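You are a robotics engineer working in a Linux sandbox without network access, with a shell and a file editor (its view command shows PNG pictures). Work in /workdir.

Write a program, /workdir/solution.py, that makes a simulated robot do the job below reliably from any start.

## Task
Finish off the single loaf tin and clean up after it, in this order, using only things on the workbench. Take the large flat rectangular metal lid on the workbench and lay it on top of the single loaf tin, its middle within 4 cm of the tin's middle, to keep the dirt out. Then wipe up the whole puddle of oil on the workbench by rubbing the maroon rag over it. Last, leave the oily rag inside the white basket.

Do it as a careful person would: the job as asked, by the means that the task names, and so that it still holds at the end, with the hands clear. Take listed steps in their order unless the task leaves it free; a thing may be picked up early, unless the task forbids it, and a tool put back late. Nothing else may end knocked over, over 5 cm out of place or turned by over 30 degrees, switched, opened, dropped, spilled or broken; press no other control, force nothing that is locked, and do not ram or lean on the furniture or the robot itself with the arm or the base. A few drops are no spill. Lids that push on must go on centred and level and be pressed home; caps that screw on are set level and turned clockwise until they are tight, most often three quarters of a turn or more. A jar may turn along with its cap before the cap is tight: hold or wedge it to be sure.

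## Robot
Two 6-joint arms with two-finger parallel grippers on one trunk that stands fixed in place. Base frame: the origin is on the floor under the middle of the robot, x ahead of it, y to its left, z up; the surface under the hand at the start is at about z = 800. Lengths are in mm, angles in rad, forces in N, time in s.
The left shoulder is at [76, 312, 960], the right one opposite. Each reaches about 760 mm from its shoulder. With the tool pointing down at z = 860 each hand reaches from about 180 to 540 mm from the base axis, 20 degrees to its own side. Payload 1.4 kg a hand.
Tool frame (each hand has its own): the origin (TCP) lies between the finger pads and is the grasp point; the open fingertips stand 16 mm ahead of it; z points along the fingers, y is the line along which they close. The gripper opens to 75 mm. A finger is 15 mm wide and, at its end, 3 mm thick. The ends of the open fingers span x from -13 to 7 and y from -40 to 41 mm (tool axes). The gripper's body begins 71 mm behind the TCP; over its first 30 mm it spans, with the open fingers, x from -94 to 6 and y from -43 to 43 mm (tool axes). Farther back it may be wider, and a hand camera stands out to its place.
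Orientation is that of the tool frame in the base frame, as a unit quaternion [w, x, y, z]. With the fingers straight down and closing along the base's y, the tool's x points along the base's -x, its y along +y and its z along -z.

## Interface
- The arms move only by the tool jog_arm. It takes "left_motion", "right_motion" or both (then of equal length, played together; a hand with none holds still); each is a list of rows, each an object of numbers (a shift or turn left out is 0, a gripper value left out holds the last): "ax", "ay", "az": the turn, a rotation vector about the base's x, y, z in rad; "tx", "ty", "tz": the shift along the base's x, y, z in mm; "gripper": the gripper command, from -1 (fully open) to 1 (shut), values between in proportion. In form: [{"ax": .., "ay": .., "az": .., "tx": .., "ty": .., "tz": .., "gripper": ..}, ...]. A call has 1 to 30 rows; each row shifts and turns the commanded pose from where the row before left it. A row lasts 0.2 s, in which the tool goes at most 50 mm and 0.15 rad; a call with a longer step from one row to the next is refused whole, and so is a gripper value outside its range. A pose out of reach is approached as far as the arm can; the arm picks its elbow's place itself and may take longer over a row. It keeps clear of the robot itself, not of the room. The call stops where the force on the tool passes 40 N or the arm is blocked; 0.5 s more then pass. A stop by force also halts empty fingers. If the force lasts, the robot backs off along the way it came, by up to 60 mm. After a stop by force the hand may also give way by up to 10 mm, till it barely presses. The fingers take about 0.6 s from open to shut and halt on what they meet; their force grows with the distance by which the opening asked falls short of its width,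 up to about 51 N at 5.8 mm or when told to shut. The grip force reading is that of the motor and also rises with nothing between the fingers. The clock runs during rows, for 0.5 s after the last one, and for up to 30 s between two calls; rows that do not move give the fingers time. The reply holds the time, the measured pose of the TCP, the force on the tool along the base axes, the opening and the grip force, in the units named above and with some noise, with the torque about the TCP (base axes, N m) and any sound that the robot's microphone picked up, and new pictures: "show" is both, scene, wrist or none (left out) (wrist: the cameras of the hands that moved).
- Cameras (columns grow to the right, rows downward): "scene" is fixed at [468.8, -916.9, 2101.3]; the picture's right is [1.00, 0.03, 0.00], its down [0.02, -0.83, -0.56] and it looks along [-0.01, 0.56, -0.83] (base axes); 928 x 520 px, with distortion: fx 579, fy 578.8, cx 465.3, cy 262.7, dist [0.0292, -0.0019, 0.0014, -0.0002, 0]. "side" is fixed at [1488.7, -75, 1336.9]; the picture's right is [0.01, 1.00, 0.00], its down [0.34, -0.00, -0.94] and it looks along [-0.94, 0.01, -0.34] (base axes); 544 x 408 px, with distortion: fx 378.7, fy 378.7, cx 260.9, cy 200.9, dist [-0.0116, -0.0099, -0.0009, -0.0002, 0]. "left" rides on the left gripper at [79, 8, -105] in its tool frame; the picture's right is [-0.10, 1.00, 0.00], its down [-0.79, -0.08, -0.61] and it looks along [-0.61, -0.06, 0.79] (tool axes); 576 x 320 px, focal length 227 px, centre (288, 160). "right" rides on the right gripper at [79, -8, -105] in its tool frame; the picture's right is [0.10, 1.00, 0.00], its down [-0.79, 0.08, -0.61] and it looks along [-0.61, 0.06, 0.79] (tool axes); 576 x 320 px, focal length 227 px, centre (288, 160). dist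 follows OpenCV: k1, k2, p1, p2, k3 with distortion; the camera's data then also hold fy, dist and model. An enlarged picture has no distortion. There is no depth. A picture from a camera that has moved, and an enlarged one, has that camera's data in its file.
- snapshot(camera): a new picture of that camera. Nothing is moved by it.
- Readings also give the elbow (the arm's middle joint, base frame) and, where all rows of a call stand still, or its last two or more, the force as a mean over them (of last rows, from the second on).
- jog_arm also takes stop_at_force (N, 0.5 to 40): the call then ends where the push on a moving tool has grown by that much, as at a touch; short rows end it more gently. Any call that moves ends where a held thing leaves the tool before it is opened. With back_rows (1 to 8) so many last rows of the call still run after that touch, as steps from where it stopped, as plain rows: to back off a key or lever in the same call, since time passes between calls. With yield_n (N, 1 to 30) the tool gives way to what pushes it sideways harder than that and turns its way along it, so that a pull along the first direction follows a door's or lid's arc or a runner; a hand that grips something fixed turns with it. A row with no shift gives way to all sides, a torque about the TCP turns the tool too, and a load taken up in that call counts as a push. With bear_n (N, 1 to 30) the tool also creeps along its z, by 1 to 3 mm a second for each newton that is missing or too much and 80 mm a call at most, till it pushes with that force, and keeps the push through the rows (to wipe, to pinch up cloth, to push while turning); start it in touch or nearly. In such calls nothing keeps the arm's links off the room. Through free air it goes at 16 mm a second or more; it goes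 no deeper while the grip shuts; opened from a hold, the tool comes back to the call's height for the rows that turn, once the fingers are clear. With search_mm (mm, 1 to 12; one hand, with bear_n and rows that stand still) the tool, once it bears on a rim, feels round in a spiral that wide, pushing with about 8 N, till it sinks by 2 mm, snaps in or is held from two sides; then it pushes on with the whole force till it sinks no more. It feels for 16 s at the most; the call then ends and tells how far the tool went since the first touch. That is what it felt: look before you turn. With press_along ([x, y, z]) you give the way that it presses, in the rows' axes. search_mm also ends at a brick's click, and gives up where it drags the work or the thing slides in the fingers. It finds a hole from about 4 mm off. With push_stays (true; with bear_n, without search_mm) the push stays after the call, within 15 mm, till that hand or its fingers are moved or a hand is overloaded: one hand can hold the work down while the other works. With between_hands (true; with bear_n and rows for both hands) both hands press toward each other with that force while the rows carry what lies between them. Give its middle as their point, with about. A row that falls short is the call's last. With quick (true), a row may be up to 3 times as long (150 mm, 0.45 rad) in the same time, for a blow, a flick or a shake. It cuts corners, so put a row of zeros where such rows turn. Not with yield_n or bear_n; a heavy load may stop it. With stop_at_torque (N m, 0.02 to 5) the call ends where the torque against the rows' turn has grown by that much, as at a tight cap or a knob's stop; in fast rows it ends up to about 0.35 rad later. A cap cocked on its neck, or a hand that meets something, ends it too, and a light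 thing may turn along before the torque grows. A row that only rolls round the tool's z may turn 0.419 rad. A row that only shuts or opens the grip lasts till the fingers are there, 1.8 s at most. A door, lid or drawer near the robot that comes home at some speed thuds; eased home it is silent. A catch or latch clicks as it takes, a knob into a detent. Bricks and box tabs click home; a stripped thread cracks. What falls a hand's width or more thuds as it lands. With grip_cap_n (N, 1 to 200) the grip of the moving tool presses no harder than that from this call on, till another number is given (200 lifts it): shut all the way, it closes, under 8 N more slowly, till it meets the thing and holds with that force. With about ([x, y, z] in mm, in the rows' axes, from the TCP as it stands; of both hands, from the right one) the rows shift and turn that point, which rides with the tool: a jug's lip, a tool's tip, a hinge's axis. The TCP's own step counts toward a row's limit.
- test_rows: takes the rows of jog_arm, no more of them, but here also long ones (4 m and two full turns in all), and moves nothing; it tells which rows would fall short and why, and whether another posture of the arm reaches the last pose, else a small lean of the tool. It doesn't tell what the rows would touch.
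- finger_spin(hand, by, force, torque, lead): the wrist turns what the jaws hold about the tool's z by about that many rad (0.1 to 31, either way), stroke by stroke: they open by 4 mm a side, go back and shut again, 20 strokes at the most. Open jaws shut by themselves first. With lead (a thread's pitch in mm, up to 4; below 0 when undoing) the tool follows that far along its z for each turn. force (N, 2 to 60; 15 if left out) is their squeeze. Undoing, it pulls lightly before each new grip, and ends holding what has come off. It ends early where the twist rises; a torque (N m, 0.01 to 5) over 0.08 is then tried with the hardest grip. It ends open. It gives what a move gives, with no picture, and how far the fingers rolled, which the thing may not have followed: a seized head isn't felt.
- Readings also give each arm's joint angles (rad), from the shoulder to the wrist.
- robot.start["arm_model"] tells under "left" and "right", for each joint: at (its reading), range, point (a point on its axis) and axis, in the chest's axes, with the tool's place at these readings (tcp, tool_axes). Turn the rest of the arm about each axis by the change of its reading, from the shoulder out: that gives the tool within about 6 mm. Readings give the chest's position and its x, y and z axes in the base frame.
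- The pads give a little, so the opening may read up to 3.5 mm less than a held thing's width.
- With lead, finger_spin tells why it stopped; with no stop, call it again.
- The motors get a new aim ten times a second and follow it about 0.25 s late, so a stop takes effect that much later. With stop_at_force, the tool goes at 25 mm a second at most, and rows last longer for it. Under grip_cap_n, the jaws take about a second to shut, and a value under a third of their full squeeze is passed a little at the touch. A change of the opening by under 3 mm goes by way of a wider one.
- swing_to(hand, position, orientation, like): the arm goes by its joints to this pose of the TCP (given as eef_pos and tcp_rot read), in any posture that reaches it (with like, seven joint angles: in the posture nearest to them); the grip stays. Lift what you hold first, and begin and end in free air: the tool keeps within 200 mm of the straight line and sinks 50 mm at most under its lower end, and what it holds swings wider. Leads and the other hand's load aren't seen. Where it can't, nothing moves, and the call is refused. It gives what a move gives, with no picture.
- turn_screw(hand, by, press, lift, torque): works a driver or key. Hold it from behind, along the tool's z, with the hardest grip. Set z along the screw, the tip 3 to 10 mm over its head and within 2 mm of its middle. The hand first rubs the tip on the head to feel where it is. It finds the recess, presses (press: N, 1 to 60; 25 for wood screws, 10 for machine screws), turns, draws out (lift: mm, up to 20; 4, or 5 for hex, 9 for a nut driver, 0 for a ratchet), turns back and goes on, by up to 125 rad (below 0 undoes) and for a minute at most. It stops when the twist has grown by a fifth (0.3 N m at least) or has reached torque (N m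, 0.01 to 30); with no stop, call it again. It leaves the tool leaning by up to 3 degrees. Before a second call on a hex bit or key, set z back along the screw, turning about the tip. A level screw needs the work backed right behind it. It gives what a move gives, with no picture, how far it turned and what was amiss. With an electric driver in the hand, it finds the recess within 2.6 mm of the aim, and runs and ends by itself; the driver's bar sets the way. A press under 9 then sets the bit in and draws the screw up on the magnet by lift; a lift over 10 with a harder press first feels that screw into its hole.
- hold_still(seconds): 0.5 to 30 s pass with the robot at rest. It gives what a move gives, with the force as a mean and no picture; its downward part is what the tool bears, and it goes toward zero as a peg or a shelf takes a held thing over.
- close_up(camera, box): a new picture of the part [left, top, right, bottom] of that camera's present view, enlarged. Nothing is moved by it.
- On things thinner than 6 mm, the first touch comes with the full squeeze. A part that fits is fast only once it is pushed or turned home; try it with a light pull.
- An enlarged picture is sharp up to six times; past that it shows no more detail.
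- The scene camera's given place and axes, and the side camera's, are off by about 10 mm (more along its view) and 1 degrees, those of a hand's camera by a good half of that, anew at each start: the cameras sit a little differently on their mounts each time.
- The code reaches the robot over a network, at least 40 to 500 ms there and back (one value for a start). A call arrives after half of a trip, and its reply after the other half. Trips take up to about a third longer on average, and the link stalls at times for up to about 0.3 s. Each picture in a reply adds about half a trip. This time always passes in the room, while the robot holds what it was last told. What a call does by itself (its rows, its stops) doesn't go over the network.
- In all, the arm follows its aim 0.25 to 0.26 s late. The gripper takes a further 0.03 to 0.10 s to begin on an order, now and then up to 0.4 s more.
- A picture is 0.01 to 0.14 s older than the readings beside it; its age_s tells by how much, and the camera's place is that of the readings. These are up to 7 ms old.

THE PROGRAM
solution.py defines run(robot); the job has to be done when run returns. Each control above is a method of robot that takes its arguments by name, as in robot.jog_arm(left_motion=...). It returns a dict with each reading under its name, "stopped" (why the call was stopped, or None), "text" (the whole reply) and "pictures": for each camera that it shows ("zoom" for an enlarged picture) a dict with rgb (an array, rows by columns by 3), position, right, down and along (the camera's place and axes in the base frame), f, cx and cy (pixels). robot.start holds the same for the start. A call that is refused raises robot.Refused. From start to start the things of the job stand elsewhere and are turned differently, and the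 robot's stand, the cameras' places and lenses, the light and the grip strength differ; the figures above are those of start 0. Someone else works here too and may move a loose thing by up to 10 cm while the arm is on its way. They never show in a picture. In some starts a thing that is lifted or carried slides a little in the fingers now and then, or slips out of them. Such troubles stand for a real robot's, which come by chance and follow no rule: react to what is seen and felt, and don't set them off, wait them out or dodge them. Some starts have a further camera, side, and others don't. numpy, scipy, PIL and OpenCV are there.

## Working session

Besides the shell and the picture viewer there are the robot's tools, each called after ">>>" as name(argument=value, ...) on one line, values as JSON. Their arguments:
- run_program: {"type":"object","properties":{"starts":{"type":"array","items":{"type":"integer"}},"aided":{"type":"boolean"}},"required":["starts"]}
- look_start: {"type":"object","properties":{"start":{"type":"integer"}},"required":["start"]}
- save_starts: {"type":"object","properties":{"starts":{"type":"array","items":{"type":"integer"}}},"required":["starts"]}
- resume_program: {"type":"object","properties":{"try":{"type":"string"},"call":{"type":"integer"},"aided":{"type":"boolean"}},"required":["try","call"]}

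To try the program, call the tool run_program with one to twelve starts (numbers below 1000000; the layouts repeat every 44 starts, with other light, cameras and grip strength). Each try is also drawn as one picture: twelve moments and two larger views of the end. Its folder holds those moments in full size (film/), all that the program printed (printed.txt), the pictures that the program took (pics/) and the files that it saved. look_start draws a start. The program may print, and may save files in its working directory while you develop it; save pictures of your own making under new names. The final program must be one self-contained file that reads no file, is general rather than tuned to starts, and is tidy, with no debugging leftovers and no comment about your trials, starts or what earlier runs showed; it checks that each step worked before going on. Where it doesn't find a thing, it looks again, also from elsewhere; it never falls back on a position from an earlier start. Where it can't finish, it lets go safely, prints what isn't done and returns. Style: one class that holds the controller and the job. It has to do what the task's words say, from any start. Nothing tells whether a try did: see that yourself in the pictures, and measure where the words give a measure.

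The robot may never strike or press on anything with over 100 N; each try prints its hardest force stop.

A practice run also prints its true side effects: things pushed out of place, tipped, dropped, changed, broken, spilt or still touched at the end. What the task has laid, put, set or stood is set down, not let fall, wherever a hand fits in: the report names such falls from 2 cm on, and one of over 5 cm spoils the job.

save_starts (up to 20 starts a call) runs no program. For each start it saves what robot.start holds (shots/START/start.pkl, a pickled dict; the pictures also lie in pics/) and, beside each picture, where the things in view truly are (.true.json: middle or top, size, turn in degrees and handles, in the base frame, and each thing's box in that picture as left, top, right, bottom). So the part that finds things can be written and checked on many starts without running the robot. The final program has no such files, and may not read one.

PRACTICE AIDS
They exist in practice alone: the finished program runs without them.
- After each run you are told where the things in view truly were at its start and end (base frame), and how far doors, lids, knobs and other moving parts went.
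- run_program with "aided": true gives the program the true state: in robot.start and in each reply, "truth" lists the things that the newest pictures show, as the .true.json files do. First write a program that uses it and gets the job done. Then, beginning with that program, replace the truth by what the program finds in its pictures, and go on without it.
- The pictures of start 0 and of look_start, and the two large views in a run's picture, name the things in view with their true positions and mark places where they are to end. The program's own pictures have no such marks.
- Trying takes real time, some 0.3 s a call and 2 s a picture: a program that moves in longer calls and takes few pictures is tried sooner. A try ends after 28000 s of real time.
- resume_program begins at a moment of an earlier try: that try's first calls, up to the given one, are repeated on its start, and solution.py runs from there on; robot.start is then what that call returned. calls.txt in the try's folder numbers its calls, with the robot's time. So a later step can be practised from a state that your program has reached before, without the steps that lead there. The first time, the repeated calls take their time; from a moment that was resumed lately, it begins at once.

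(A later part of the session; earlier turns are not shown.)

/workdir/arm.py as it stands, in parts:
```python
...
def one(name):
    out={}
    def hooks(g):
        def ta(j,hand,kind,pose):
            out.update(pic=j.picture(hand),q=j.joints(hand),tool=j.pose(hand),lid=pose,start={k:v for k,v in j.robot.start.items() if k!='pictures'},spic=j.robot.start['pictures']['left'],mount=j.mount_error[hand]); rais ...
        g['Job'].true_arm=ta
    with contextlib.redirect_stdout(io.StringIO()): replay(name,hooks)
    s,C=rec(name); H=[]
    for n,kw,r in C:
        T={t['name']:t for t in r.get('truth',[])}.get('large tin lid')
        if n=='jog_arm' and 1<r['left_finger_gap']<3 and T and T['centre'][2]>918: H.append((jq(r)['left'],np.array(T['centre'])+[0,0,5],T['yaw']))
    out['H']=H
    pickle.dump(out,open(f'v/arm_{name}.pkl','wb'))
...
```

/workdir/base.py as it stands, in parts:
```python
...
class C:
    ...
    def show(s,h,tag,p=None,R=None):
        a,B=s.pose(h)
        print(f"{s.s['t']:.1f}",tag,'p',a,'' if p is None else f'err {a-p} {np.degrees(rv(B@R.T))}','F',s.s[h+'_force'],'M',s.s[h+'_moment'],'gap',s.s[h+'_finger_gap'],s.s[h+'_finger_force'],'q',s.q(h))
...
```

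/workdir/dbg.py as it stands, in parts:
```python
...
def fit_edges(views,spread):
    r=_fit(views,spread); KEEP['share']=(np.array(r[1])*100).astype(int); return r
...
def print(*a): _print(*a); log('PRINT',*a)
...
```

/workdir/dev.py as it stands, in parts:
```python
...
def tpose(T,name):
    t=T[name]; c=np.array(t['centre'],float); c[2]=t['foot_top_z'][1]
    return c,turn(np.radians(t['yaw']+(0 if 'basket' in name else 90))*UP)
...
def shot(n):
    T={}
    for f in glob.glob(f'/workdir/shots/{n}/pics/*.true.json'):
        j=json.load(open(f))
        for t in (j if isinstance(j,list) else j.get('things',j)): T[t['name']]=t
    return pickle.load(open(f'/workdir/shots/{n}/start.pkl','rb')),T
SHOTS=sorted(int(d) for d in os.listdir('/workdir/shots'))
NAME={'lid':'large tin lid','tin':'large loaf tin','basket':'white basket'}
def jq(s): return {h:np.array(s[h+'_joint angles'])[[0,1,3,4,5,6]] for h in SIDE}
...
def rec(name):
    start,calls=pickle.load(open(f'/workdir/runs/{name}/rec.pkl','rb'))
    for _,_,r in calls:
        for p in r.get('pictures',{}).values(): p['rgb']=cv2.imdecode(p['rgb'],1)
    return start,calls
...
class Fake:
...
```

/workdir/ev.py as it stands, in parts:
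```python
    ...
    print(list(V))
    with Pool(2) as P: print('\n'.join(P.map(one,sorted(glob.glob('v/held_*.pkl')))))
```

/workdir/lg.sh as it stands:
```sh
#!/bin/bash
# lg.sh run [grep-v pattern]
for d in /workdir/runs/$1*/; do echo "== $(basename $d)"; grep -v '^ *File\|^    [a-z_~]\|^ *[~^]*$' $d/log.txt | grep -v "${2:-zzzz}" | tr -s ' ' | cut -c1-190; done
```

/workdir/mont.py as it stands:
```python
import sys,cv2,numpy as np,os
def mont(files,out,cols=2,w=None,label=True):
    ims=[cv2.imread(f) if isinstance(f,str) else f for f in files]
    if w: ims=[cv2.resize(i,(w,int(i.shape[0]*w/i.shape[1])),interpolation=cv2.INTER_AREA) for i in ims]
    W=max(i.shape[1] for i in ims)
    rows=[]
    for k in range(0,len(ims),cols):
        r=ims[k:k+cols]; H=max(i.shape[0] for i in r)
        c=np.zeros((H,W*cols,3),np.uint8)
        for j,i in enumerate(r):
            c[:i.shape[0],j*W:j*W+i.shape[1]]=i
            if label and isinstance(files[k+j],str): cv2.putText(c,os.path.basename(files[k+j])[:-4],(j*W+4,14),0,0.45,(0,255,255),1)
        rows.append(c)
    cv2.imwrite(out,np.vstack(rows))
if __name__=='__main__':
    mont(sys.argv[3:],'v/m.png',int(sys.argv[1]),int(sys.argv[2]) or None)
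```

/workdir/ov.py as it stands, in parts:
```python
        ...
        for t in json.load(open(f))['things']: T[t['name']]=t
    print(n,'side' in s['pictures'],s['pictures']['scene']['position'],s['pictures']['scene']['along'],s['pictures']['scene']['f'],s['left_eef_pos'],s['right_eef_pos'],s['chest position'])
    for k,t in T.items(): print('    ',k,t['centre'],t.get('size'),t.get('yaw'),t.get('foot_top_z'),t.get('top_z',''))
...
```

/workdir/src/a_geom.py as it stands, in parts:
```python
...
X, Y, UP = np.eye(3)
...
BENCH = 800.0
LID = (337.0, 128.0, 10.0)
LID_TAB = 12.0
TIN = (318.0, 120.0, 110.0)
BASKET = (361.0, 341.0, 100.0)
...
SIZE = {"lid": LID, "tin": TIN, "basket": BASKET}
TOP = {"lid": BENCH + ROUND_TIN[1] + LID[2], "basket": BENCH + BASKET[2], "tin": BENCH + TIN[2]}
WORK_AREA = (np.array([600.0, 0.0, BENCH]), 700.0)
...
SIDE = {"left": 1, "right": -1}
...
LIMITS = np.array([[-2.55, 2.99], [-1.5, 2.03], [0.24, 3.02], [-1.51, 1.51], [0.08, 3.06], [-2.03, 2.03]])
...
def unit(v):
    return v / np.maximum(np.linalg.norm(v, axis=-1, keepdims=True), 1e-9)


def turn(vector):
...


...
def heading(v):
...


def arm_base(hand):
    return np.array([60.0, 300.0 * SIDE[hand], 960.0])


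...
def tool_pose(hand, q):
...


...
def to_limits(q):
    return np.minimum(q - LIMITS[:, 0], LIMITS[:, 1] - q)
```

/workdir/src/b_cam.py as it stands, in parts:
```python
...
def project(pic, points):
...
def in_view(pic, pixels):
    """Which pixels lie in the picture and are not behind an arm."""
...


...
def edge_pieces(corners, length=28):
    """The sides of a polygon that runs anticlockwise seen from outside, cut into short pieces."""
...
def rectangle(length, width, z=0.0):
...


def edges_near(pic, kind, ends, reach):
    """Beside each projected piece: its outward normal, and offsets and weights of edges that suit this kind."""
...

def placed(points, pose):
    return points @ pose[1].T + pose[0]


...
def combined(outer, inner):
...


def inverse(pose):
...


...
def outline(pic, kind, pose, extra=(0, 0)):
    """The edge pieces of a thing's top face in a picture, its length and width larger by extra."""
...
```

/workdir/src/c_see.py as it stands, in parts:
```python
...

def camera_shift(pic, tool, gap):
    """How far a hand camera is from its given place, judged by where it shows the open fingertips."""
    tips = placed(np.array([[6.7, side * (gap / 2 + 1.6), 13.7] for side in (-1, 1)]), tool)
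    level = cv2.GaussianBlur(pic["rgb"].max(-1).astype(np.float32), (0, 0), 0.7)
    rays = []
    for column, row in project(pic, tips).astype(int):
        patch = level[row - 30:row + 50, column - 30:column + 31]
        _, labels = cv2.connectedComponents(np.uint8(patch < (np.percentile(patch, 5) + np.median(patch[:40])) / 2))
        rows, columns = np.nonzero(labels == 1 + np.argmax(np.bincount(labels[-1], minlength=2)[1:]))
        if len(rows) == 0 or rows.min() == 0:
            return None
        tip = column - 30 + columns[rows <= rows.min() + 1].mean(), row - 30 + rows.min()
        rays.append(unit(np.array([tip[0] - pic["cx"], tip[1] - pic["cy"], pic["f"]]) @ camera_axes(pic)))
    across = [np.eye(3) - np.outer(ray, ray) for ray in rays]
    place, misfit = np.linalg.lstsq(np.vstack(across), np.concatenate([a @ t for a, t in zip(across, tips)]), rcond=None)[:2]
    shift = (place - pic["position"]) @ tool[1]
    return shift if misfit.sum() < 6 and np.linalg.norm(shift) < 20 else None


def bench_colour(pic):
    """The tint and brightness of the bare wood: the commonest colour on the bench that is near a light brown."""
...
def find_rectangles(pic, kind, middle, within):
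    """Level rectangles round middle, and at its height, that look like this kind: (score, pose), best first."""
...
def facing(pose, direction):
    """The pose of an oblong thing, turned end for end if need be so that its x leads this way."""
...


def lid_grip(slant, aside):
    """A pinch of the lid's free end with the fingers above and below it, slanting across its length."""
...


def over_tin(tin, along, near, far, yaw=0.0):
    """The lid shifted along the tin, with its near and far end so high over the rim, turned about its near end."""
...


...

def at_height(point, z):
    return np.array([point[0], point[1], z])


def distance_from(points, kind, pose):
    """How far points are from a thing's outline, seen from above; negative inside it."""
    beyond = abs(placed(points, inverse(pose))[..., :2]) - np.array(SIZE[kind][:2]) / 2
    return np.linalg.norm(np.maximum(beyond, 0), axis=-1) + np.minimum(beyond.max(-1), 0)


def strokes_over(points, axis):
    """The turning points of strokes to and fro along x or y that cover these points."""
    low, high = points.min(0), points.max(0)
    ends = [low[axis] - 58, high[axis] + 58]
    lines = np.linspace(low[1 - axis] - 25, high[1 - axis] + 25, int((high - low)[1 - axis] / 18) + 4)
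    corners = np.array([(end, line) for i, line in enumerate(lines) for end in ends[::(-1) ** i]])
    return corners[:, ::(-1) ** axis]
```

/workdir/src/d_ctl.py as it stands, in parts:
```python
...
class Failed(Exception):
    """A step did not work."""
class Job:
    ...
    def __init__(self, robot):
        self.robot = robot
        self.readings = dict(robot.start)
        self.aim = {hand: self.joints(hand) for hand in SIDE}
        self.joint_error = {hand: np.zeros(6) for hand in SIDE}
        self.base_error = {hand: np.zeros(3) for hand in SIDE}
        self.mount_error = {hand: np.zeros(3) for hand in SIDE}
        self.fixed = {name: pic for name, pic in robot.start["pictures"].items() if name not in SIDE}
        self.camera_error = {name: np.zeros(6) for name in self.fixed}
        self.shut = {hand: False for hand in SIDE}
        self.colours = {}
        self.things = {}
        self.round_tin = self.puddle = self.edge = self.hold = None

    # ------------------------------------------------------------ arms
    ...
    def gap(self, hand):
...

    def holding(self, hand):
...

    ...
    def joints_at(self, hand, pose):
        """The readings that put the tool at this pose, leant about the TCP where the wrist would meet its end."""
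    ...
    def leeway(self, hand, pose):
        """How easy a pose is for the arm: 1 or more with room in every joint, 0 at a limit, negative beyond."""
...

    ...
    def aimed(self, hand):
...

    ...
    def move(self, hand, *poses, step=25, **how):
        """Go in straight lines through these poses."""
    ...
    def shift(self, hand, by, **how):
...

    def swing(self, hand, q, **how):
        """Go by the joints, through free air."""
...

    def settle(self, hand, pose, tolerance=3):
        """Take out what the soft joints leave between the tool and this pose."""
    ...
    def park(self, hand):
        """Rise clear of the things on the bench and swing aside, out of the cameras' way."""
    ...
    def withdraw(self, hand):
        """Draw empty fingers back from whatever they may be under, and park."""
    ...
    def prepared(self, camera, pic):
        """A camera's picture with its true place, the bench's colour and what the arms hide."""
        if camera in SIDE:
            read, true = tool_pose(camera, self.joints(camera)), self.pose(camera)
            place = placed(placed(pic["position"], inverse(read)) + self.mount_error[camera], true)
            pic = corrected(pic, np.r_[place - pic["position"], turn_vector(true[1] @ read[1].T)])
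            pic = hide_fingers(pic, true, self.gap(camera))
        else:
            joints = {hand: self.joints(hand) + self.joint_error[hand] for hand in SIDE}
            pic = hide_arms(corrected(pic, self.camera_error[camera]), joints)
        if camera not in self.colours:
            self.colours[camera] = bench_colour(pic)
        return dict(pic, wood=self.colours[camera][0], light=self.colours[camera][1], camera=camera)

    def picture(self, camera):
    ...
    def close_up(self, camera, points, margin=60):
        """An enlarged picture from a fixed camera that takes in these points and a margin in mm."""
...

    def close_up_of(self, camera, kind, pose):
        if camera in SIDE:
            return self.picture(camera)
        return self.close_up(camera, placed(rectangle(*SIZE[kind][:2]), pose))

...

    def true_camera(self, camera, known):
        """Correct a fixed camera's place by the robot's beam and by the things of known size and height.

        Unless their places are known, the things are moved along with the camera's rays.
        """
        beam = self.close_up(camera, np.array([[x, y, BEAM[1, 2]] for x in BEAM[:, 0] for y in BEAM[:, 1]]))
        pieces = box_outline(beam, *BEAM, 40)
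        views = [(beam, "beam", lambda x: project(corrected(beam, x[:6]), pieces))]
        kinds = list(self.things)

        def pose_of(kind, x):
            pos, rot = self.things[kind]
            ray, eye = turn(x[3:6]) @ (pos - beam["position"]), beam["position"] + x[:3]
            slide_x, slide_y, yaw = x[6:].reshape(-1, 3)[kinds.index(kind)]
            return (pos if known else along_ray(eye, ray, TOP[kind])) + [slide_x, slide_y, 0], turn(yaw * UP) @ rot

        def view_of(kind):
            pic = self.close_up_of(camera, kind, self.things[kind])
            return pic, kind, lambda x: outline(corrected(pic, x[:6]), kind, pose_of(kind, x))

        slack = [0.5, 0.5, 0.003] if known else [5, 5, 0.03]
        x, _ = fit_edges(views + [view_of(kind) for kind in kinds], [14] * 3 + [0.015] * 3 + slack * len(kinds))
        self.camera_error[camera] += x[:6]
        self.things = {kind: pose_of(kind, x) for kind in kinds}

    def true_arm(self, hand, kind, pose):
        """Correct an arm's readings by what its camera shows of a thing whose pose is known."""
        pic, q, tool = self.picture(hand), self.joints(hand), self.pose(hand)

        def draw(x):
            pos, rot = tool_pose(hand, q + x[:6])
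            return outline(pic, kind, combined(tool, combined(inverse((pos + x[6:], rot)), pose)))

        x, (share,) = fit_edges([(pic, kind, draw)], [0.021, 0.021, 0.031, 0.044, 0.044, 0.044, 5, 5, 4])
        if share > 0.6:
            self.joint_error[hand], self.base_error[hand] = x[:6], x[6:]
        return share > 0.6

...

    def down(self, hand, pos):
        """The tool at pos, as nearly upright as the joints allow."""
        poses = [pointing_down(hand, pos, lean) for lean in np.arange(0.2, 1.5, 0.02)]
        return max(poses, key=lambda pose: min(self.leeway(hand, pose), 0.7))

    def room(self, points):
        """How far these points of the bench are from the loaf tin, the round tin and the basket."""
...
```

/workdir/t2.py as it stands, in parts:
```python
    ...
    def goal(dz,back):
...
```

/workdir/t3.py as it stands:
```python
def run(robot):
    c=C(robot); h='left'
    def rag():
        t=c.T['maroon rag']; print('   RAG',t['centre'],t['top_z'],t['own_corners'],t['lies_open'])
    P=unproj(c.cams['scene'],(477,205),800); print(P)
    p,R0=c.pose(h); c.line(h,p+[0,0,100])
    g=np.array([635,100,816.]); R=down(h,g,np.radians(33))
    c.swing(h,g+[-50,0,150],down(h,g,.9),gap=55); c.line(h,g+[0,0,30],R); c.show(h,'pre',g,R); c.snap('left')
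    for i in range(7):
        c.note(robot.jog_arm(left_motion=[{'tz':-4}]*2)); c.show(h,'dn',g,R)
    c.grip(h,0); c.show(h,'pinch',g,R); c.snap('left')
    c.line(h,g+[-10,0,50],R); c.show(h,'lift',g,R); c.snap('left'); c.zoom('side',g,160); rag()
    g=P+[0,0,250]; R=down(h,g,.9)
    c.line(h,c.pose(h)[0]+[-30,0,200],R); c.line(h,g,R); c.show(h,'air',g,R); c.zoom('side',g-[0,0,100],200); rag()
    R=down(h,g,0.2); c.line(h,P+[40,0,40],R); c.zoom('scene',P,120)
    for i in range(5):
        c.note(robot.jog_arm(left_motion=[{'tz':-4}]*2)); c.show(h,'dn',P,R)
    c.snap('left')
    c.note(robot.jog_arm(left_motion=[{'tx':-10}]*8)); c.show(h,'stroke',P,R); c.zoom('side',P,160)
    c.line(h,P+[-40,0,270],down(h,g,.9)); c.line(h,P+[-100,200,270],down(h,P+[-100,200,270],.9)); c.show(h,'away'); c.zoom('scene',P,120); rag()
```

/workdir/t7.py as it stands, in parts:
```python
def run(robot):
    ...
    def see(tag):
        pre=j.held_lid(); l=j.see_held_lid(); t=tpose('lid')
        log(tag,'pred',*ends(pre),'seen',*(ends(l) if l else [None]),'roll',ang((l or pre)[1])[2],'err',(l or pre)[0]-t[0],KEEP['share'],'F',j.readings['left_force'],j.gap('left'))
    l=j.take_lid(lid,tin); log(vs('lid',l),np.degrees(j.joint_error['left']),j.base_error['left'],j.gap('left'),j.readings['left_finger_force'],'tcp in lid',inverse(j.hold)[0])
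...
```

View /workdir/v/m.png

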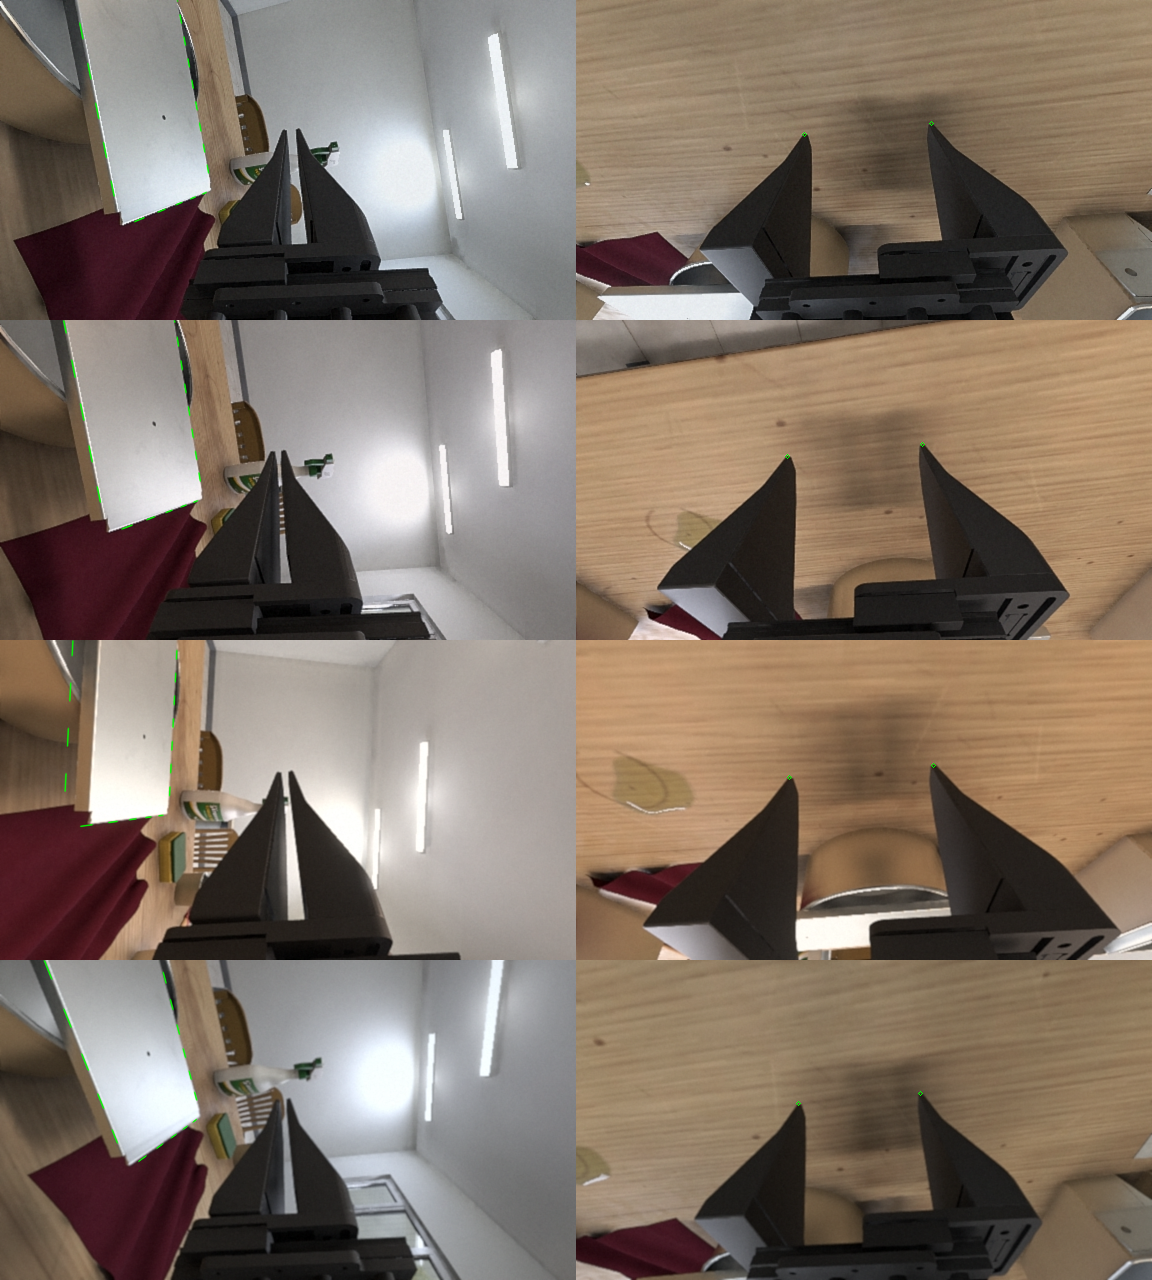

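```bash
cd /workdir && cat > x.py <<'E'
from dev import *
for f in sorted(glob.glob('v/arm_*.pkl')):
    D=pickle.load(open(f,'rb')); w,l=bench_colour(D['spic']); pic=dict(D['pic'],wood=w,light=l); q,tool,pose=D['q'],D['tool'],D['lid']
    def dr(x):
        pos, rot = tool_pose('left', q + x[:6])
        return outline(pic, 'lid', combined(tool, combined(inverse((pos + x[6:], rot)), pose)))
    def kin(x):
        if not D['H']: return 0
        P=[(tool_pose('left',h[0]+x[:6])[0]+x[6:],tool_pose('left',h[0]+x[:6])[1]) for h in D['H']]
        c=placed(D['H'][0][1],inverse(P[0])); return placed(c,P[2])-D['H'][2][1]
    o=[]
    for k in (1,1.6,2.5):
        x,sh=fit_edges([(pic,'lid',dr)],k*np.array([0.021, 0.021, 0.031, 0.044, 0.044, 0.044, 5, 5, 4])); o+=[int(sh[0]*100),kin(x)]
    print(f[6:-4],*o,np.degrees(x[:6]))
E
python3 x.py | tr -s ' '; for n in 5 10; do ./lg.sh 016_start$n/ 'locate\|true_cam' | sed -n '7,11p'; done
cat > lidpath.py <<'E'
import sys
from dev import *
for name in sys.argv[1:]:
    s,C=rec(name.replace('s','_start')); print(name); tin=None
    for i,(n,kw,r) in enumerate(C):
        T={t['name']:t for t in r.get('truth',[])}; tin=T.get('large loaf tin',tin); L=T.get('large tin lid')
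        if n=='jog_arm' and L and tin and 'left_motion' in kw and r['left_eef_pos'][2]<990 and np.linalg.norm(np.subtract(r['left_eef_pos'],tin['centre'])[:2])<230 and abs(r['left_eef_pos'][1]-tin['centre'][1])<70:
            print(' ',i+1,r['left_eef_pos'],r['left_finger_gap'],r['left_force'],'lid',np.subtract(L['centre'],tin['centre'])-[0,0,52],(L['yaw']-tin['yaw']+90)%180-90,L['tilt'],'tin',tin['centre'][:2])
E
python3 lidpath.py 016s5 016s10
```

```text
015_start0 95 [-1.8 7.5 -6.3] 95 [-1.4 6.2 -6.1] 95 [-1.2 5.8 -6. ] [ 1.7 -1.1 0.9 -2.2 4.3 -2.4]
015_start1 94 [ 2.4 -3.7 10.8] 94 [ 0.5 -2.4 11.8] 94 [-0.5 -1.6 11.5] [-0.6 -0.1 0.8 -2.5 -3. 3.1]
015_start2 100 [-8.7 -7.1 15. ] 100 [-7.2 -7.7 14.7] 100 [-6.4 -8. 14.7] [-1. 1.1 -1.2 4. -1.3 -4.2]
016_start10 100 [-1.6 0.4 4.6] 100 [ 0.1 -0.2 4.2] 100 [ 0.8 -0.5 4.1] [ 0.3 0.5 -0.7 2. 1.5 -1.3]
016_start3 100 [-4.7 -3.3 8.2] 100 [-6.4 -2.6 8.8] 100 [-7. -2.4 9.1] [-0.2 -0.7 1.2 -2.5 -2.3 0.5]
016_start4 100 [-2.4 -0. 2.2] 100 [-3.2 0.4 2.4] 100 [-3.6 0.7 2.5] [ 0.2 -0.4 0.6 -1.6 -0.1 0.6]
016_start5 100 [ 0.6 -6.4 3.5] 100 [-0. -6.1 3.7] 100 [-0.3 -5.9 4. ] [ 0. -0.2 0.4 -0.6 -1.4 -0.8]
016_start6 100 [-5. 0.1 12.5] 100 [-5. 0.4 12.7] 100 [-4.9 0.5 13.3] [-0.8 0.7 -0. 1. -2. -0.1]
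016_start7 100 [-0.9 1.1 6.5] 100 [-1.8 1.6 6.6] 100 [-2.6 2.5 6. ] [ 0. -0.3 0.6 -1.8 0.6 2.7]
016_start8 100 [1. 2. 4.1] 100 [0.4 2.4 4.4] 100 [0.2 2.6 4.7] [-0.6 0.1 0.2 0.1 -2.7 -1. ]
016_start9 100 [2.9 6.7 5.4] 100 [1.5 7. 6.2] 100 [0.9 7.2 6.8] [ 0.2 -1.2 1.3 -3.4 -0.2 -2.6]
017_start11 100 [3. 1.8 5.1] 100 [1.9 2.5 5.6] 100 [1.3 2.8 6. ] [-0.6 -0. 0.6 -1.2 -2.2 1.3]
017_start12 100 0 100 0 100 0 [-0.2 0.9 -0.6 2.9 -0.1 -1.6]
017_start16 100 [-4.2 0.1 11. ] 100 [-4.4 0.4 11.1] 100 [-4.2 0.1 11.9] [-0.3 -0. 0.1 -0.1 -0.7 -1.2]
017_start18 100 [-0.3 0.9 3.6] 100 [0.6 0.3 3.5] 100 [ 1.1 -0.1 3.5] [ 0.5 -0.1 -0.2 0.8 0.7 -2.8]
017_start21 100 [-5.5 -4.3 7.9] 100 [-5.5 -4.2 7.7] 100 [-5.6 -4.1 7.4] [-1. 0.5 -0.3 1.8 -2.9 -0.7]
017_start22 100 [-3.5 -1.7 10.1] 100 [-3. -1.9 10. ] 100 [-2.7 -2.1 10.2] [-1. 0.4 -0.6 2.6 -3.1 -5.4]
017_start24 100 [-2.3 -1.4 3.8] 100 [-0.6 -2.2 3.5] 100 [ 0.2 -2.4 3.5] [ 0.3 0.3 -0.8 2.1 1.2 -3. ]
017_start26 95 [ 0. -0.4 0.7] 95 [ 0.2 -0.4 0.6] 95 [ 0.3 -0.4 0.6] [-0.2 0.3 -0.3 1.2 -0.5 -0.9]
017_start27 85 [ 33.8 33.2 -11.7] 100 [ 6.6 4.1 11.1] 100 [ 5.8 4.4 11.6] [ 1.9 -1.6 2.3 -8.1 4.7 4. ]
017_start28 100 [-2. 0.2 4.7] 100 [-2.9 0.8 5. ] 100 [-3.3 1.1 5.2] [-0.4 -0.1 0.3 -0.9 -1.3 0.9]
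017_start31 100 0 100 0 100 0 [-0.2 0.6 -0.6 2.4 1.2 -0.9]
017_start32 100 [-2.7 -5.3 4.6] 95 [-3.1 -4.8 4.5] 95 [-3.3 -4.6 4.4] [-0.6 0.6 -0.2 0.9 -1.2 2.6]
016s5
  48 [626.2, -122.4, 969.3] 1.9 [-2.1, 2.5, 0.2] lid [ 4.  4. 50.] 1.0 3 tin [766.0, -120.0]
  51 [631.1, -130.0, 938.7] 1.9 [-4.6, 4.3, 1.6] lid [10. -1. 22.] 2.0 1 tin [766.0, -120.0]
  54 [630.7, -130.5, 944.4] 1.9 [-0.6, 1.6, 1.6] lid [10. -2. 32.] 2.0 1 tin [766.0, -120.0]
  57 [630.1, -130.0, 933.6] 1.9 [4.9, -4.1, -1.5] lid [ 9. -1. 14.] 2.0 3 tin [766.0, -120.0]
  60 [629.2, -129.3, 932.5] 1.9 [4.5, -2.7, -2.5] lid [ 8.  0. 13.] 2.0 3 tin [766.0, -120.0]
  63 [614.4, -128.1, 931.8] 1.9 [6.7, -3.2, -2.0] lid [-4.  1. 13.] 2.0 2 tin [764.0, -120.0]
  64 [612.7, -128.0, 930.9] 18.0 [4.4, -3.5, -3.6] lid [-5.  1.  8.] 2.0 2 tin [764.0, -120.0]
  65 [546.7, -131.4, 922.1] 18.0 [4.5, -5.1, -3.7] lid [-5.  1.  8.] 2.0 0 tin [764.0, -120.0]
  66 [546.1, -130.5, 979.3] 18.0 [-2.7, 4.2, -1.3] lid [-5.  1.  8.] 2.0 0 tin [764.0, -120.0]
016s10
  47 [562.1, -117.8, 970.5] 2.0 [-4.2, 2.7, -0.7] lid [ 6. -2. 40.] 0.0 3 tin [713.0, -120.0]
  50 [565.5, -118.8, 953.2] 2.0 [-4.6, 3.1, 1.1] lid [10. -3. 29.] 0.0 1 tin [713.0, -120.0]
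  53 [566.2, -117.8, 947.8] 2.0 [-2.5, 2.9, 1.5] lid [11.  0. 24.] 0.0 1 tin [713.0, -120.0]
  56 [567.4, -117.3, 943.5] 2.0 [-0.6, -0.5, -2.6] lid [12.  1. 14.] 0.0 3 tin [713.0, -120.0]
  59 [567.5, -117.5, 944.1] 2.0 [1.1, -0.1, -3.5] lid [13.  4. 14.] 1.0 3 tin [713.0, -120.0]
  62 [550.9, -119.5, 942.9] 2.0 [4.2, -2.6, -3.4] lid [-2.  3. 14.] 1.0 3 tin [713.0, -120.0]
  63 [549.2, -119.1, 940.7] 18.0 [3.2, -2.9, -3.6] lid [-4.  4.  8.] 1.0 4 tin [713.0, -120.0]
  64 [483.4, -120.9, 935.6] 18.0 [1.5, -1.0, -2.2] lid [-7.  6.  4.] 0.0 4 tin [713.0, -120.0]grep: /workdir/runs/016_start5/film//log.txt: No such file or directory
grep: /workdir/runs/016_start5/pics//log.txt: No such file or directory
grep: /workdir/runs/016_start10/film//log.txt: No such file or directory
grep: /workdir/runs/016_start10/pics//log.txt: No such file or directory
```

```bash
cd /workdir && for k in lid tin basket; do echo -n "$k: "; grep -h "locate $k" runs/01[567]_*/log.txt | grep -o '\[ *[0-9]*\]$' | tr -d '[] ' | sort -n | uniq -c | tr -s ' \n' ' '; echo; done
cat > x.py <<'E'
from dev import *
rng=np.random.default_rng(0)
def hide(pic,points):
    hidden=pic['hidden'].copy(); cv2.fillConvexPoly(hidden,cv2.convexHull(project(pic,points).astype(np.int32)),255); return dict(pic,hidden=hidden)
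def miss(pic,pose):
    ends=outline(pic,'tin',pose); _,o,w=edges_near(pic,'tin',ends,5)
    m=w.max(1)[in_view(pic,ends).all(1)]<.25; return '%d/%d'%(m.sum(),len(m))
for f in sorted(glob.glob('v/held_*.pkl')):
    D=pickle.load(open(f,'rb')); o=[]
    for i in (0,1,2):
        d=D[i]; P=[hide(p,placed(np.r_[rectangle(349,140,2),rectangle(349,140,-12)],d['true'][:2])) for p in d['pics']]
        o+=[miss(p,d['tin'][:2]) for p in P]+['|']
    for k in range(5):
        sh=turn(rng.uniform(0,6.3)*UP)@X*rng.uniform(30,70); o.append('+'.join(miss(p,(d['tin'][0]+sh,d['tin'][1])) for p in P))
    print(f[7:-4],*o)
E
python3 x.py
```

```text
lid:  2 65 1 66 1 67 1 70 7 79 1 82 1 85 1 91 3 92 1 94 3 96 6 97 134 100 
tin:  1 75 2 90 1 92 1 93 2 96 48 100 
basket:  51 100 
015_start0 0/0 0/0 | 0/0 0/11 | 0/11 0/4 | 15/15+15/15 0/0+6/6 15/15+7/16 15/15+11/11 11/11+0/0
015_start1 0/0 0/0 | 0/2 0/8 | 0/3 0/4 | 15/15+13/16 15/15+16/16 13/13+12/15 16/16+15/16 11/11+12/15
015_start2 0/0 0/0 | 0/2 0/0 | 0/11 0/4 | 1/11+7/8 11/11+10/15 13/13+2/13 6/15+2/4 12/12+9/16
016_start10 0/0 0/0 | 0/11 0/4 | 0/8 0/15 | 0/0+4/4 11/13+15/16 0/7+0/0 6/7+10/11 9/10+6/8
016_start3 0/0 0/0 | 0/5 0/0 | 0/0 0/4 | 0/0+11/11 0/0+9/11 6/6+10/10 9/9+14/16 10/10+16/16
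016_start4 0/0 0/0 | 0/2 0/3 | 0/11 1/8 | 13/14+16/16 15/15+16/16 0/0+4/4 0/0+0/0 0/0+2/5
016_start5 0/1 0/0 | 0/9 0/3 | 0/8 0/18 | 7/8+17/18 8/11+20/21 9/10+17/19 12/12+19/21 7/8+18/18
016_start6 0/0 0/0 | 0/5 0/4 | 0/9 0/15 | 3/11+0/0 6/6+11/12 0/7+1/11 4/11+0/0 0/0+6/8
016_start7 0/0 0/0 | 0/3 0/4 | 0/11 0/4 | 11/11+4/15 11/11+0/0 1/1+10/10 11/13+5/13 0/0+16/16
016_start8 0/0 0/0 | 0/10 0/3 | 0/9 0/15 | 4/4+4/5 15/15+11/13 6/15+3/13 15/15+13/14 4/4+6/6
016_start9 0/0 0/0 | 0/3 0/6 | 0/11 0/15 | 3/13+0/11 13/13+7/16 0/0+14/16 2/2+9/10 4/4+14/15
017_start11 0/0 0/0 | 0/23 0/9 | 3/10 0/4 | 0/0+11/11 0/0+12/15 7/11+8/16 4/4+16/16 4/4+15/15
017_start16 0/0 0/0 | 0/23 0/11 | 0/0 0/15 | 11/11+0/0 5/5+10/18 12/12+1/4 4/4+16/17 15/15+5/6
017_start18 0/0 0/0 | 0/13 0/8 | 0/4 5/16 | 0/0+6/12 11/15+8/15 13/13+13/18 12/15+9/16 4/4+11/17
017_start21 0/0 0/0 | 0/13 0/0 | 0/11 0/4 | 0/0+0/0 0/0+6/15 10/10+10/10 15/15+12/13 10/10+10/10
017_start22 0/0 0/0 | 0/12 0/4 | 0/0 0/11 | 4/4+4/17 16/16+16/17 12/12+13/16 15/15+5/8 15/15+3/6
017_start24 0/0 0/0 | 0/22 0/5 | 0/11 0/4 | 11/11+11/11 3/9+0/0 0/0+12/15 13/13+12/16 4/4+15/16
017_start26 0/2 1/2 | 0/6 7/14 | 0/6 8/12 | 8/8+12/12 9/9+13/13 5/5+12/12 4/4+5/5 3/6+13/13
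017_start27 0/0 0/0 | 0/26 0/11 | 0/15 0/16 | 16/16+18/18 18/18+8/8 11/11+13/16 10/10+0/0 9/9+11/12
017_start28 0/0 0/0 | 0/3 0/9 | 0/11 0/16 | 14/15+5/5 11/11+3/13 16/16+7/18 5/5+7/18 15/15+7/18
017_start32 0/0 0/0 | 0/9 0/5 | 0/4 0/16 | 11/11+3/4 2/11+13/16 0/0+10/13 4/4+6/18 0/0+2/11
```

```bash
cd /workdir && cp -r src src_v1 && python3 - <<'E'
p='src/a_geom.py'; s=open(p).read()
s=s.replace("LID_TAB = 12.0\n","")
s=s.replace("    return np.minimum(q - LIMITS[:, 0], LIMITS[:, 1] - q)\n","    return np.minimum(q - LIMITS[:, 0], LIMITS[:, 1] - q)\n\n")
s=s.replace('''def arm_base(hand):''','''def at_height(point, z):
    return np.array([point[0], point[1], z])


def along_ray(eye, ray, z):
    return eye + ray * (z - eye[2]) / ray[..., 2:]


def placed(points, pose):
    """Points given in a thing's own frame, where that frame has this pose: a position and a rotation matrix."""
    return points @ pose[1].T + pose[0]


def nudged(pose, change):
    return pose[0] + change[:3], turn(change[3:6]) @ pose[1]


def combined(outer, inner):
    return placed(inner[0], outer), outer[1] @ inner[1]


def inverse(pose):
    return -pose[0] @ pose[1], pose[1].T


def arm_base(hand):''')
open(p,'w').write(s)

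p='src/b_cam.py'; s=open(p).read()
a=s.index('def placed(points, pose):')
s=s[:a]+'''def top_edges(kind):
    return edge_pieces(rectangle(*SIZE[kind][:2]))


def flange_edges(pic, lid):
    """The pieces of the lid's lower edge that face a camera. The lid's near end has no flange."""
    top = top_edges("lid")
    outward = np.cross(unit(top[:, 1] - top[:, 0]), UP)
    toward_camera = unit(placed(pic["position"], inverse(lid)) - top[:, 0])
    return top[((outward * toward_camera).sum(-1) > 0.2) & (outward[:, 0] > -0.5)] - LID[2] * UP


def outline(pic, kind, pose):
    """The edge pieces of a thing's top face in a picture."""
    return project(pic, placed(top_edges(kind), pose))


def measure(pics, kind, guess, spread):
    """The pose of a thing's top face, sought near a guess, and the share of its edges that each picture shows."""
    def view(pic, pieces):
        return pic, kind, lambda x: project(pic, placed(pieces * np.r_[1 + x[6:], 1], nudged(guess, x)))

    parts = [(pic, top_edges(kind)) for pic in pics]
    parts += [(pic, flange_edges(pic, guess)) for pic in pics if kind == "lid"]
    change, shares = fit_edges([view(*part) for part in parts if len(part[1])], [*spread, 0.003, 0.005])
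    return nudged(guess, change), shares[:len(pics)]

'''
open(p,'w').write(s)

p='src/c_see.py'; s=open(p).read()
s=s.replace('''def at_height(point, z):
    return np.array([point[0], point[1], z])


''','')
s=s.replace('''def camera_shift(pic''','''def hide_lid(pic, lid):
    """The picture with the lid added to its mask."""
    hidden = pic["hidden"].copy()
    corners = np.vstack([rectangle(LID[0] + 10, LID[1] + 10, z) for z in (0, -LID[2])])
    cv2.fillConvexPoly(hidden, cv2.convexHull(project(pic, placed(corners, lid)).astype(np.int32)), 255)
    return dict(pic, hidden=hidden)


def camera_shift(pic''')
open(p,'w').write(s)

p='src/d_ctl.py'; s=open(p).read()
s=s.replace('''        self.colours = {}
''','''        self.colours = {name: bench_colour(pic) for name, pic in robot.start["pictures"].items()}
''')
s=s.replace('''        self.round_tin = self.puddle = self.edge = self.hold = None
''','''        self.round_tin = self.puddle = self.edge = None
        self.hold = self.first_hold = self.lid_source = None
        self.overshoot = 10
''')
s=s.replace('''        if camera not in self.colours:
            self.colours[camera] = bench_colour(pic)
''','')
a=s.index('    def close_up_of('); b=s.index('    def true_camera(')
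s=s[:a]+'''    def without_lid(self, pic, kind):
        """The picture with the lid masked if the loaf tin is sought, since the two look alike."""
        return hide_lid(pic, self.things["lid"]) if kind == "tin" and "lid" in self.things else pic

    def close_up_of(self, camera, kind, pose):
        corners = placed(rectangle(*SIZE[kind][:2]), pose)
        return self.without_lid(self.picture(camera) if camera in SIDE else self.close_up(camera, corners), kind)

'''+s[b:]
s=s.replace("[0.021, 0.021, 0.031, 0.044, 0.044, 0.044, 5, 5, 4]","[0.04, 0.04, 0.06, 0.085, 0.085, 0.085, 9, 9, 7]")
a=s.index('        if share > 0.6:\n')
s=s[:a]+'''        if share < 0.7:
            raise Failed(f"the {hand} hand's camera does not show the {kind}")
        self.joint_error[hand], self.base_error[hand] = x[:6], x[6:]

    def search(self, pic, kind, middle, within):
        """The pose of the lid, tin or basket round middle in a picture; None if it does not show.

        The lid may lie on the round tin, on the loaf tin or on the bench: the height that fits best is taken.
        """
        found = []
        for z in (TOP["lid"], TOP["tin"] + 4, BENCH + LID[2]) if kind == "lid" and self.lid_source else (TOP[kind],):
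            for score, guess in find_rectangles(self.without_lid(pic, kind), kind, at_height(middle, z), within):
                basket = self.things.get("basket") if kind == "tin" else None
                if score < 0.25 or (basket and distance_from(guess[0], "basket", basket) < 25):
                    continue
                slide = 25 if kind == "basket" else 12
                close = self.close_up_of(pic["camera"], kind, guess)
                (pos, rot), (share,) = measure([close], kind, guess, [slide, slide, 12, 0.015, 0.015, 0.05])
                if share > 0.7:
                    level = along_ray(pic["position"], pos - pic["position"], z), turn(heading(rot[:, 0]) * UP)
                    found.append((share - abs(pos[2] - z) / 200, facing(level, X + Y)))
                    break
        return max(found, key=lambda entry: entry[0])[1] if found else None

    def look_for(self, name, find):
        """What find makes of the first picture in which it finds anything, from one viewpoint after another."""
        for camera in ["scene", *self.fixed, *(hand for hand in SIDE if not self.holding(hand))]:
            if camera in SIDE:
                self.park(camera)
                self.swing(camera, self.LOOKOUT, gap=4, rest=1)
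            found = find(self.picture(camera))
            if camera in SIDE:
                self.park(camera)
            if found is not None:
                return found
        raise Failed(f"no camera shows the {name}")

    def locate(self, kind):
        """Find the lid, tin or basket afresh: round its last place if it has one, else anywhere."""
        area = (self.things[kind][0], 300 if kind == "lid" else 200) if kind in self.things else WORK_AREA
        self.things[kind] = self.look_for(kind, lambda pic: self.search(pic, kind, *area))
        return self.things[kind]

    def seems_moved(self, kind):
        """Whether a thing's edges are missing from its last place, as far as that place can be seen."""
        missing = []
        for camera in self.fixed:
            pic = self.close_up_of(camera, kind, self.things[kind])
            ends = outline(pic, kind, self.things[kind])
            missing += list(edges_near(pic, kind, ends, 5)[2].max(1)[in_view(pic, ends).all(1)] < 0.25)
            if len(missing) > 12:
                break
        return sum(missing) > max(3, 0.35 * len(missing))

    def place_of(self, kind):
        """A thing's last place if the cameras bear it out, else its new one."""
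        return self.locate(kind) if kind not in self.things or self.seems_moved(kind) else self.things[kind]

    def survey(self):
        """Clear the cameras' view, find the things, and correct the cameras' places."""
        for hand in SIDE:
            self.park(hand)
        pic = self.picture("scene")
        for kind in TOP:
            pose = self.search(pic, kind, *WORK_AREA)
            if pose is not None:
                self.things[kind] = pose
        self.true_camera("scene", known=False)
        if "side" in self.fixed:
            self.true_camera("side", known=True)
        self.round_tin = self.locate("lid")[0]

    # ------------------------------------------------------------ the lid

    def lid_approach(self, lid, grip):
        """Tool poses for a grip: looking at the lid, ready at its side or end, pinching it, and lifting it."""
        def shifted(x, y, z):
            return combined(lid, (grip[0] + [x, y, z], grip[1]))

        aside = grip[0][1]
        ready = max(shifted(-58, 0, -3), shifted(-20, 100 - aside, -3), key=lambda pose: self.leeway("left", pose))
        return shifted(5, 80 - aside, 125), ready, shifted(0, 0, 0), shifted(0, 0, 70)

    def plan_lid_grip(self, lid, tin):
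        """The level pinch on the lid's near end, in the lid's frame, that leaves the joints most room."""
        def merit(choice):
            slant, aside = choice
            grip = lid_grip(slant, aside)
            taking = min(self.leeway("left", pose) for pose in self.lid_approach(lid, grip))
            laying = min(self.leeway("left", combined(pose, grip)) for pose in lay_poses)
            return 1.5 * min(taking, 1) + min(laying, 1) - 0.4 * abs(slant - 0.75) - 0.004 * abs(aside)

        lay_poses = over_tin(tin, 15, 40, 40), over_tin(tin, -15, 20, 0)
        choices = [(slant, aside) for slant in np.arange(0.4, 1.4, 0.05) for aside in range(-30, 41, 10)]
        return lid_grip(*max(choices, key=merit))

    def still_there(self, kind):
        before = self.things[kind]
        if np.linalg.norm(self.place_of(kind)[0] - before[0]) > 5:
            raise Failed(f"the {kind} is no longer where it was")

    def take_lid(self, lid, tin):
        """Pinch the lid's overhanging near end from above and below, and lift it."""
        look, beside, pinch, lifted = self.lid_approach(lid, self.plan_lid_grip(lid, tin))
        self.swing("left", self.joints_at("left", look), gap=4, rest=1)
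        self.still_there("lid")
        self.true_arm("left", "lid", lid)
        self.move("left", (beside[0] + 70 * UP, beside[1]), gap=50)
        self.still_there("lid")
        self.move("left", beside)
        self.settle("left", beside, 5)
        self.still_there("lid")
        self.shift("left", pinch[0] - beside[0], step=15)
        self.settle("left", pinch)
        self.grip("left", 0)
        self.lid_source = lid
        self.hold = self.first_hold = combined(inverse(self.pose("left")), lid)
        if not self.holding("left"):
            raise Failed("the pinch missed the lid")
        self.shift("left", lifted[0] - pinch[0], step=10)

    def held_lid(self):
        return combined(self.pose("left"), self.hold)

    def see_held_lid(self):
        """Measure how the lid sits in the hand, searching more widely if it has slid."""
        self.things["lid"] = expected = self.held_lid()
        if not self.holding("left"):
            raise Failed("the lid is not in the hand")
        expected[0][2] = combined(self.pose("left"), self.first_hold)[0][2]
        pics = [self.close_up_of(camera, "lid", expected) for camera in self.fixed]
        for spread, needed in (([6, 6, 5, 0.04, 0.04, 0.04], 0.9), ([15, 15, 10, 0.06, 0.08, 0.1], 0.75),
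                               ([35, 35, 20, 0.08, 0.12, 0.2], 0.65)):
            lid, shares = measure(pics, "lid", expected, spread)
            if max(shares) > needed:
                self.hold, self.things["lid"] = combined(inverse(self.pose("left")), lid), lid
                return lid
        raise Failed("the cameras do not show the lid in the hand")

    def steer_lid(self, *poses, **how):
        """Move the held lid through these poses, allowing for the arm's present sag."""
        handle = combined(inverse(self.held_lid()), self.aimed("left"))
        self.move("left", *(combined(pose, handle) for pose in poses), **how)

    def carry_lid(self, goal, share=1.0):
        """Swing the lid, level and above the tins, this share of the way to over a goal, and see how it sits."""
        lid = self.held_lid()
        start, end = (at_height(placed(-LID[0] / 2 * X, pose), TOP["tin"] + 65) for pose in (lid, goal))
        yaw, end_yaw = heading(lid[1][:, 0]), heading(goal[1][:, 0])
        turns = [(t, turn((yaw + (end_yaw - yaw) * t ** 1.3) * UP)) for t in np.linspace(0, share, 9)]
        self.steer_lid(*((start + t * (end - start) + LID[0] / 2 * rot[:, 0], rot) for t, rot in turns), step=22)
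        self.see_held_lid()

    def bring_lid(self):
        """Carry the lid over the loaf tin. If the tin seems to have moved, draw back for a clear look at it."""
        self.see_held_lid()
        for share in (0.5, 1):
            self.carry_lid(self.things["tin"], share)
            if self.seems_moved("tin"):
                self.carry_lid((self.round_tin, turn(1.3 * UP)))
                self.carry_lid(self.locate("tin"))
                break

    def lay_lid(self, tin):
        """Dip the far end just beyond the rim, work it till its flange drops over, and draw it home."""
        for near, far in ((35, 35), (28, 20), (22, -8)):
            self.steer_lid(over_tin(tin, self.overshoot, near, far), step=8)
            self.see_held_lid()
        for sway in (0.04, 0.06, 0.08):
            self.steer_lid(*(over_tin(tin, self.overshoot, 22, -5, yaw) for yaw in (sway, -sway, 0)), step=5)
            far_end = placed(placed(LID[0] / 2 * X, self.see_held_lid()), inverse(tin))
            if far_end[2] < 5:
                break
        self.steer_lid(over_tin(tin, -8, 18, 0), step=5)

    def release_lid(self):
        """Slip the fingers out from the lid's near end. If the lid comes along, they end up holding it again."""
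        self.things["lid"] = lid = self.held_lid()
        self.shift("left", 8 * UP, gap=18, step=3, rest=1)
        self.shift("left", -65 * at_height(lid[1][:, 0], 0) - 8 * UP, step=8)
        self.grip("left", 0)
        if self.holding("left"):
            self.overshoot = min(self.overshoot + 6, 22)
            raise Failed("the lid came along with the fingers")
        self.shift("left", 60 * UP, step=20)
        self.park("left")

    def lid_is_on(self):
        """Whether the lid lies level on the loaf tin's rim, centred and in line with it."""
        guess = self.locate("lid")
        pics = [self.close_up_of(camera, "lid", guess) for camera in self.fixed]
        lid, shares = measure(pics, "lid", guess, [10, 10, 12, 0.03, 0.03, 0.03])
        if max(shares) > 0.7:
            self.things["lid"] = lid
        pos, rot = combined(inverse(self.things["tin"]), self.things["lid"])
        return np.linalg.norm(pos[:2]) < 28 and abs(pos[2]) < 25 and abs(rot[0, 0]) > np.cos(0.15)

    def cover_tin(self):
        if not self.holding("left"):
            self.withdraw("left")
            if self.lid_source and self.lid_is_on():
                return
            lid = self.place_of("lid")
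            if placed(-LID[0] / 2 * X, lid)[2] < BENCH + 70:
                raise Failed("the lid lies too low for the fingers to get under it")
            self.take_lid(lid, self.place_of("tin"))
        self.bring_lid()
        self.lay_lid(self.things["tin"])
        self.release_lid()
        if not self.lid_is_on():
            raise Failed("the lid does not lie on the tin")

    # ------------------------------------------------------------ the rag
'''+s[s.index('\n    def down(self, hand, pos):'):]
s=s.replace('''        self.mount_error = {hand: np.zeros(3) for hand in SIDE}
''','''        self.mount_error = {hand: camera_shift(robot.start["pictures"][hand], self.pose(hand), self.gap(hand))
                            for hand in SIDE}
''')
open(p,'w').write(s)
p='src/c_see.py'; s=open(p).read()
s=s.replace('''        if len(rows) == 0 or rows.min() == 0:
            return None''','''        if len(rows) == 0 or rows.min() == 0:
            return np.zeros(3)''')
s=s.replace('''    place, misfit = np.linalg.lstsq(np.vstack(across), np.concatenate([a @ t for a, t in zip(across, tips)]), rcond=None)[:2]
''','''    targets = np.concatenate([matrix @ tip for matrix, tip in zip(across, tips)])
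    place, misfit = np.linalg.lstsq(np.vstack(across), targets, rcond=None)[:2]
''')
s=s.replace("np.linalg.norm(shift) < 20 else None","np.linalg.norm(shift) < 30 else np.zeros(3)")
open(p,'w').write(s)
E
cat > x.py <<'E'
from dev import *
for n in SHOTS:
    s,T=shot(n); j=Job(Fake(s))
    if not j.mount_error['left'].any(): print('no mount',n)
    if n>43: continue
    P={k:tpose(T,v) for k,v in NAME.items()}; lid=facing(P['lid'],X+Y); tin=facing(P['tin'],X+Y)
    g=j.plan_lid_grip(lid,tin)
    lw=[j.leeway('left',p) for p in j.lid_approach(lid,g)]; ll=[j.leeway('left',combined(over_tin(tin,*a),g)) for a in ((0,65,65),(15,35,35),(10,22,-8),(-73,18,0),(-73,78,60))]
    back=j.leeway('left',combined((at_height(lid[0],975),turn(1.3*UP)),g))
    if min(lw+ll+[back])<.3: print(n,lid[0][:2],tin[0][:2],g[0][1],round(-np.degrees(heading(g[1][:,2]))),np.array(lw),np.array(ll),round(back,1))
E
python3 x.py
```

```text
(no output)
```

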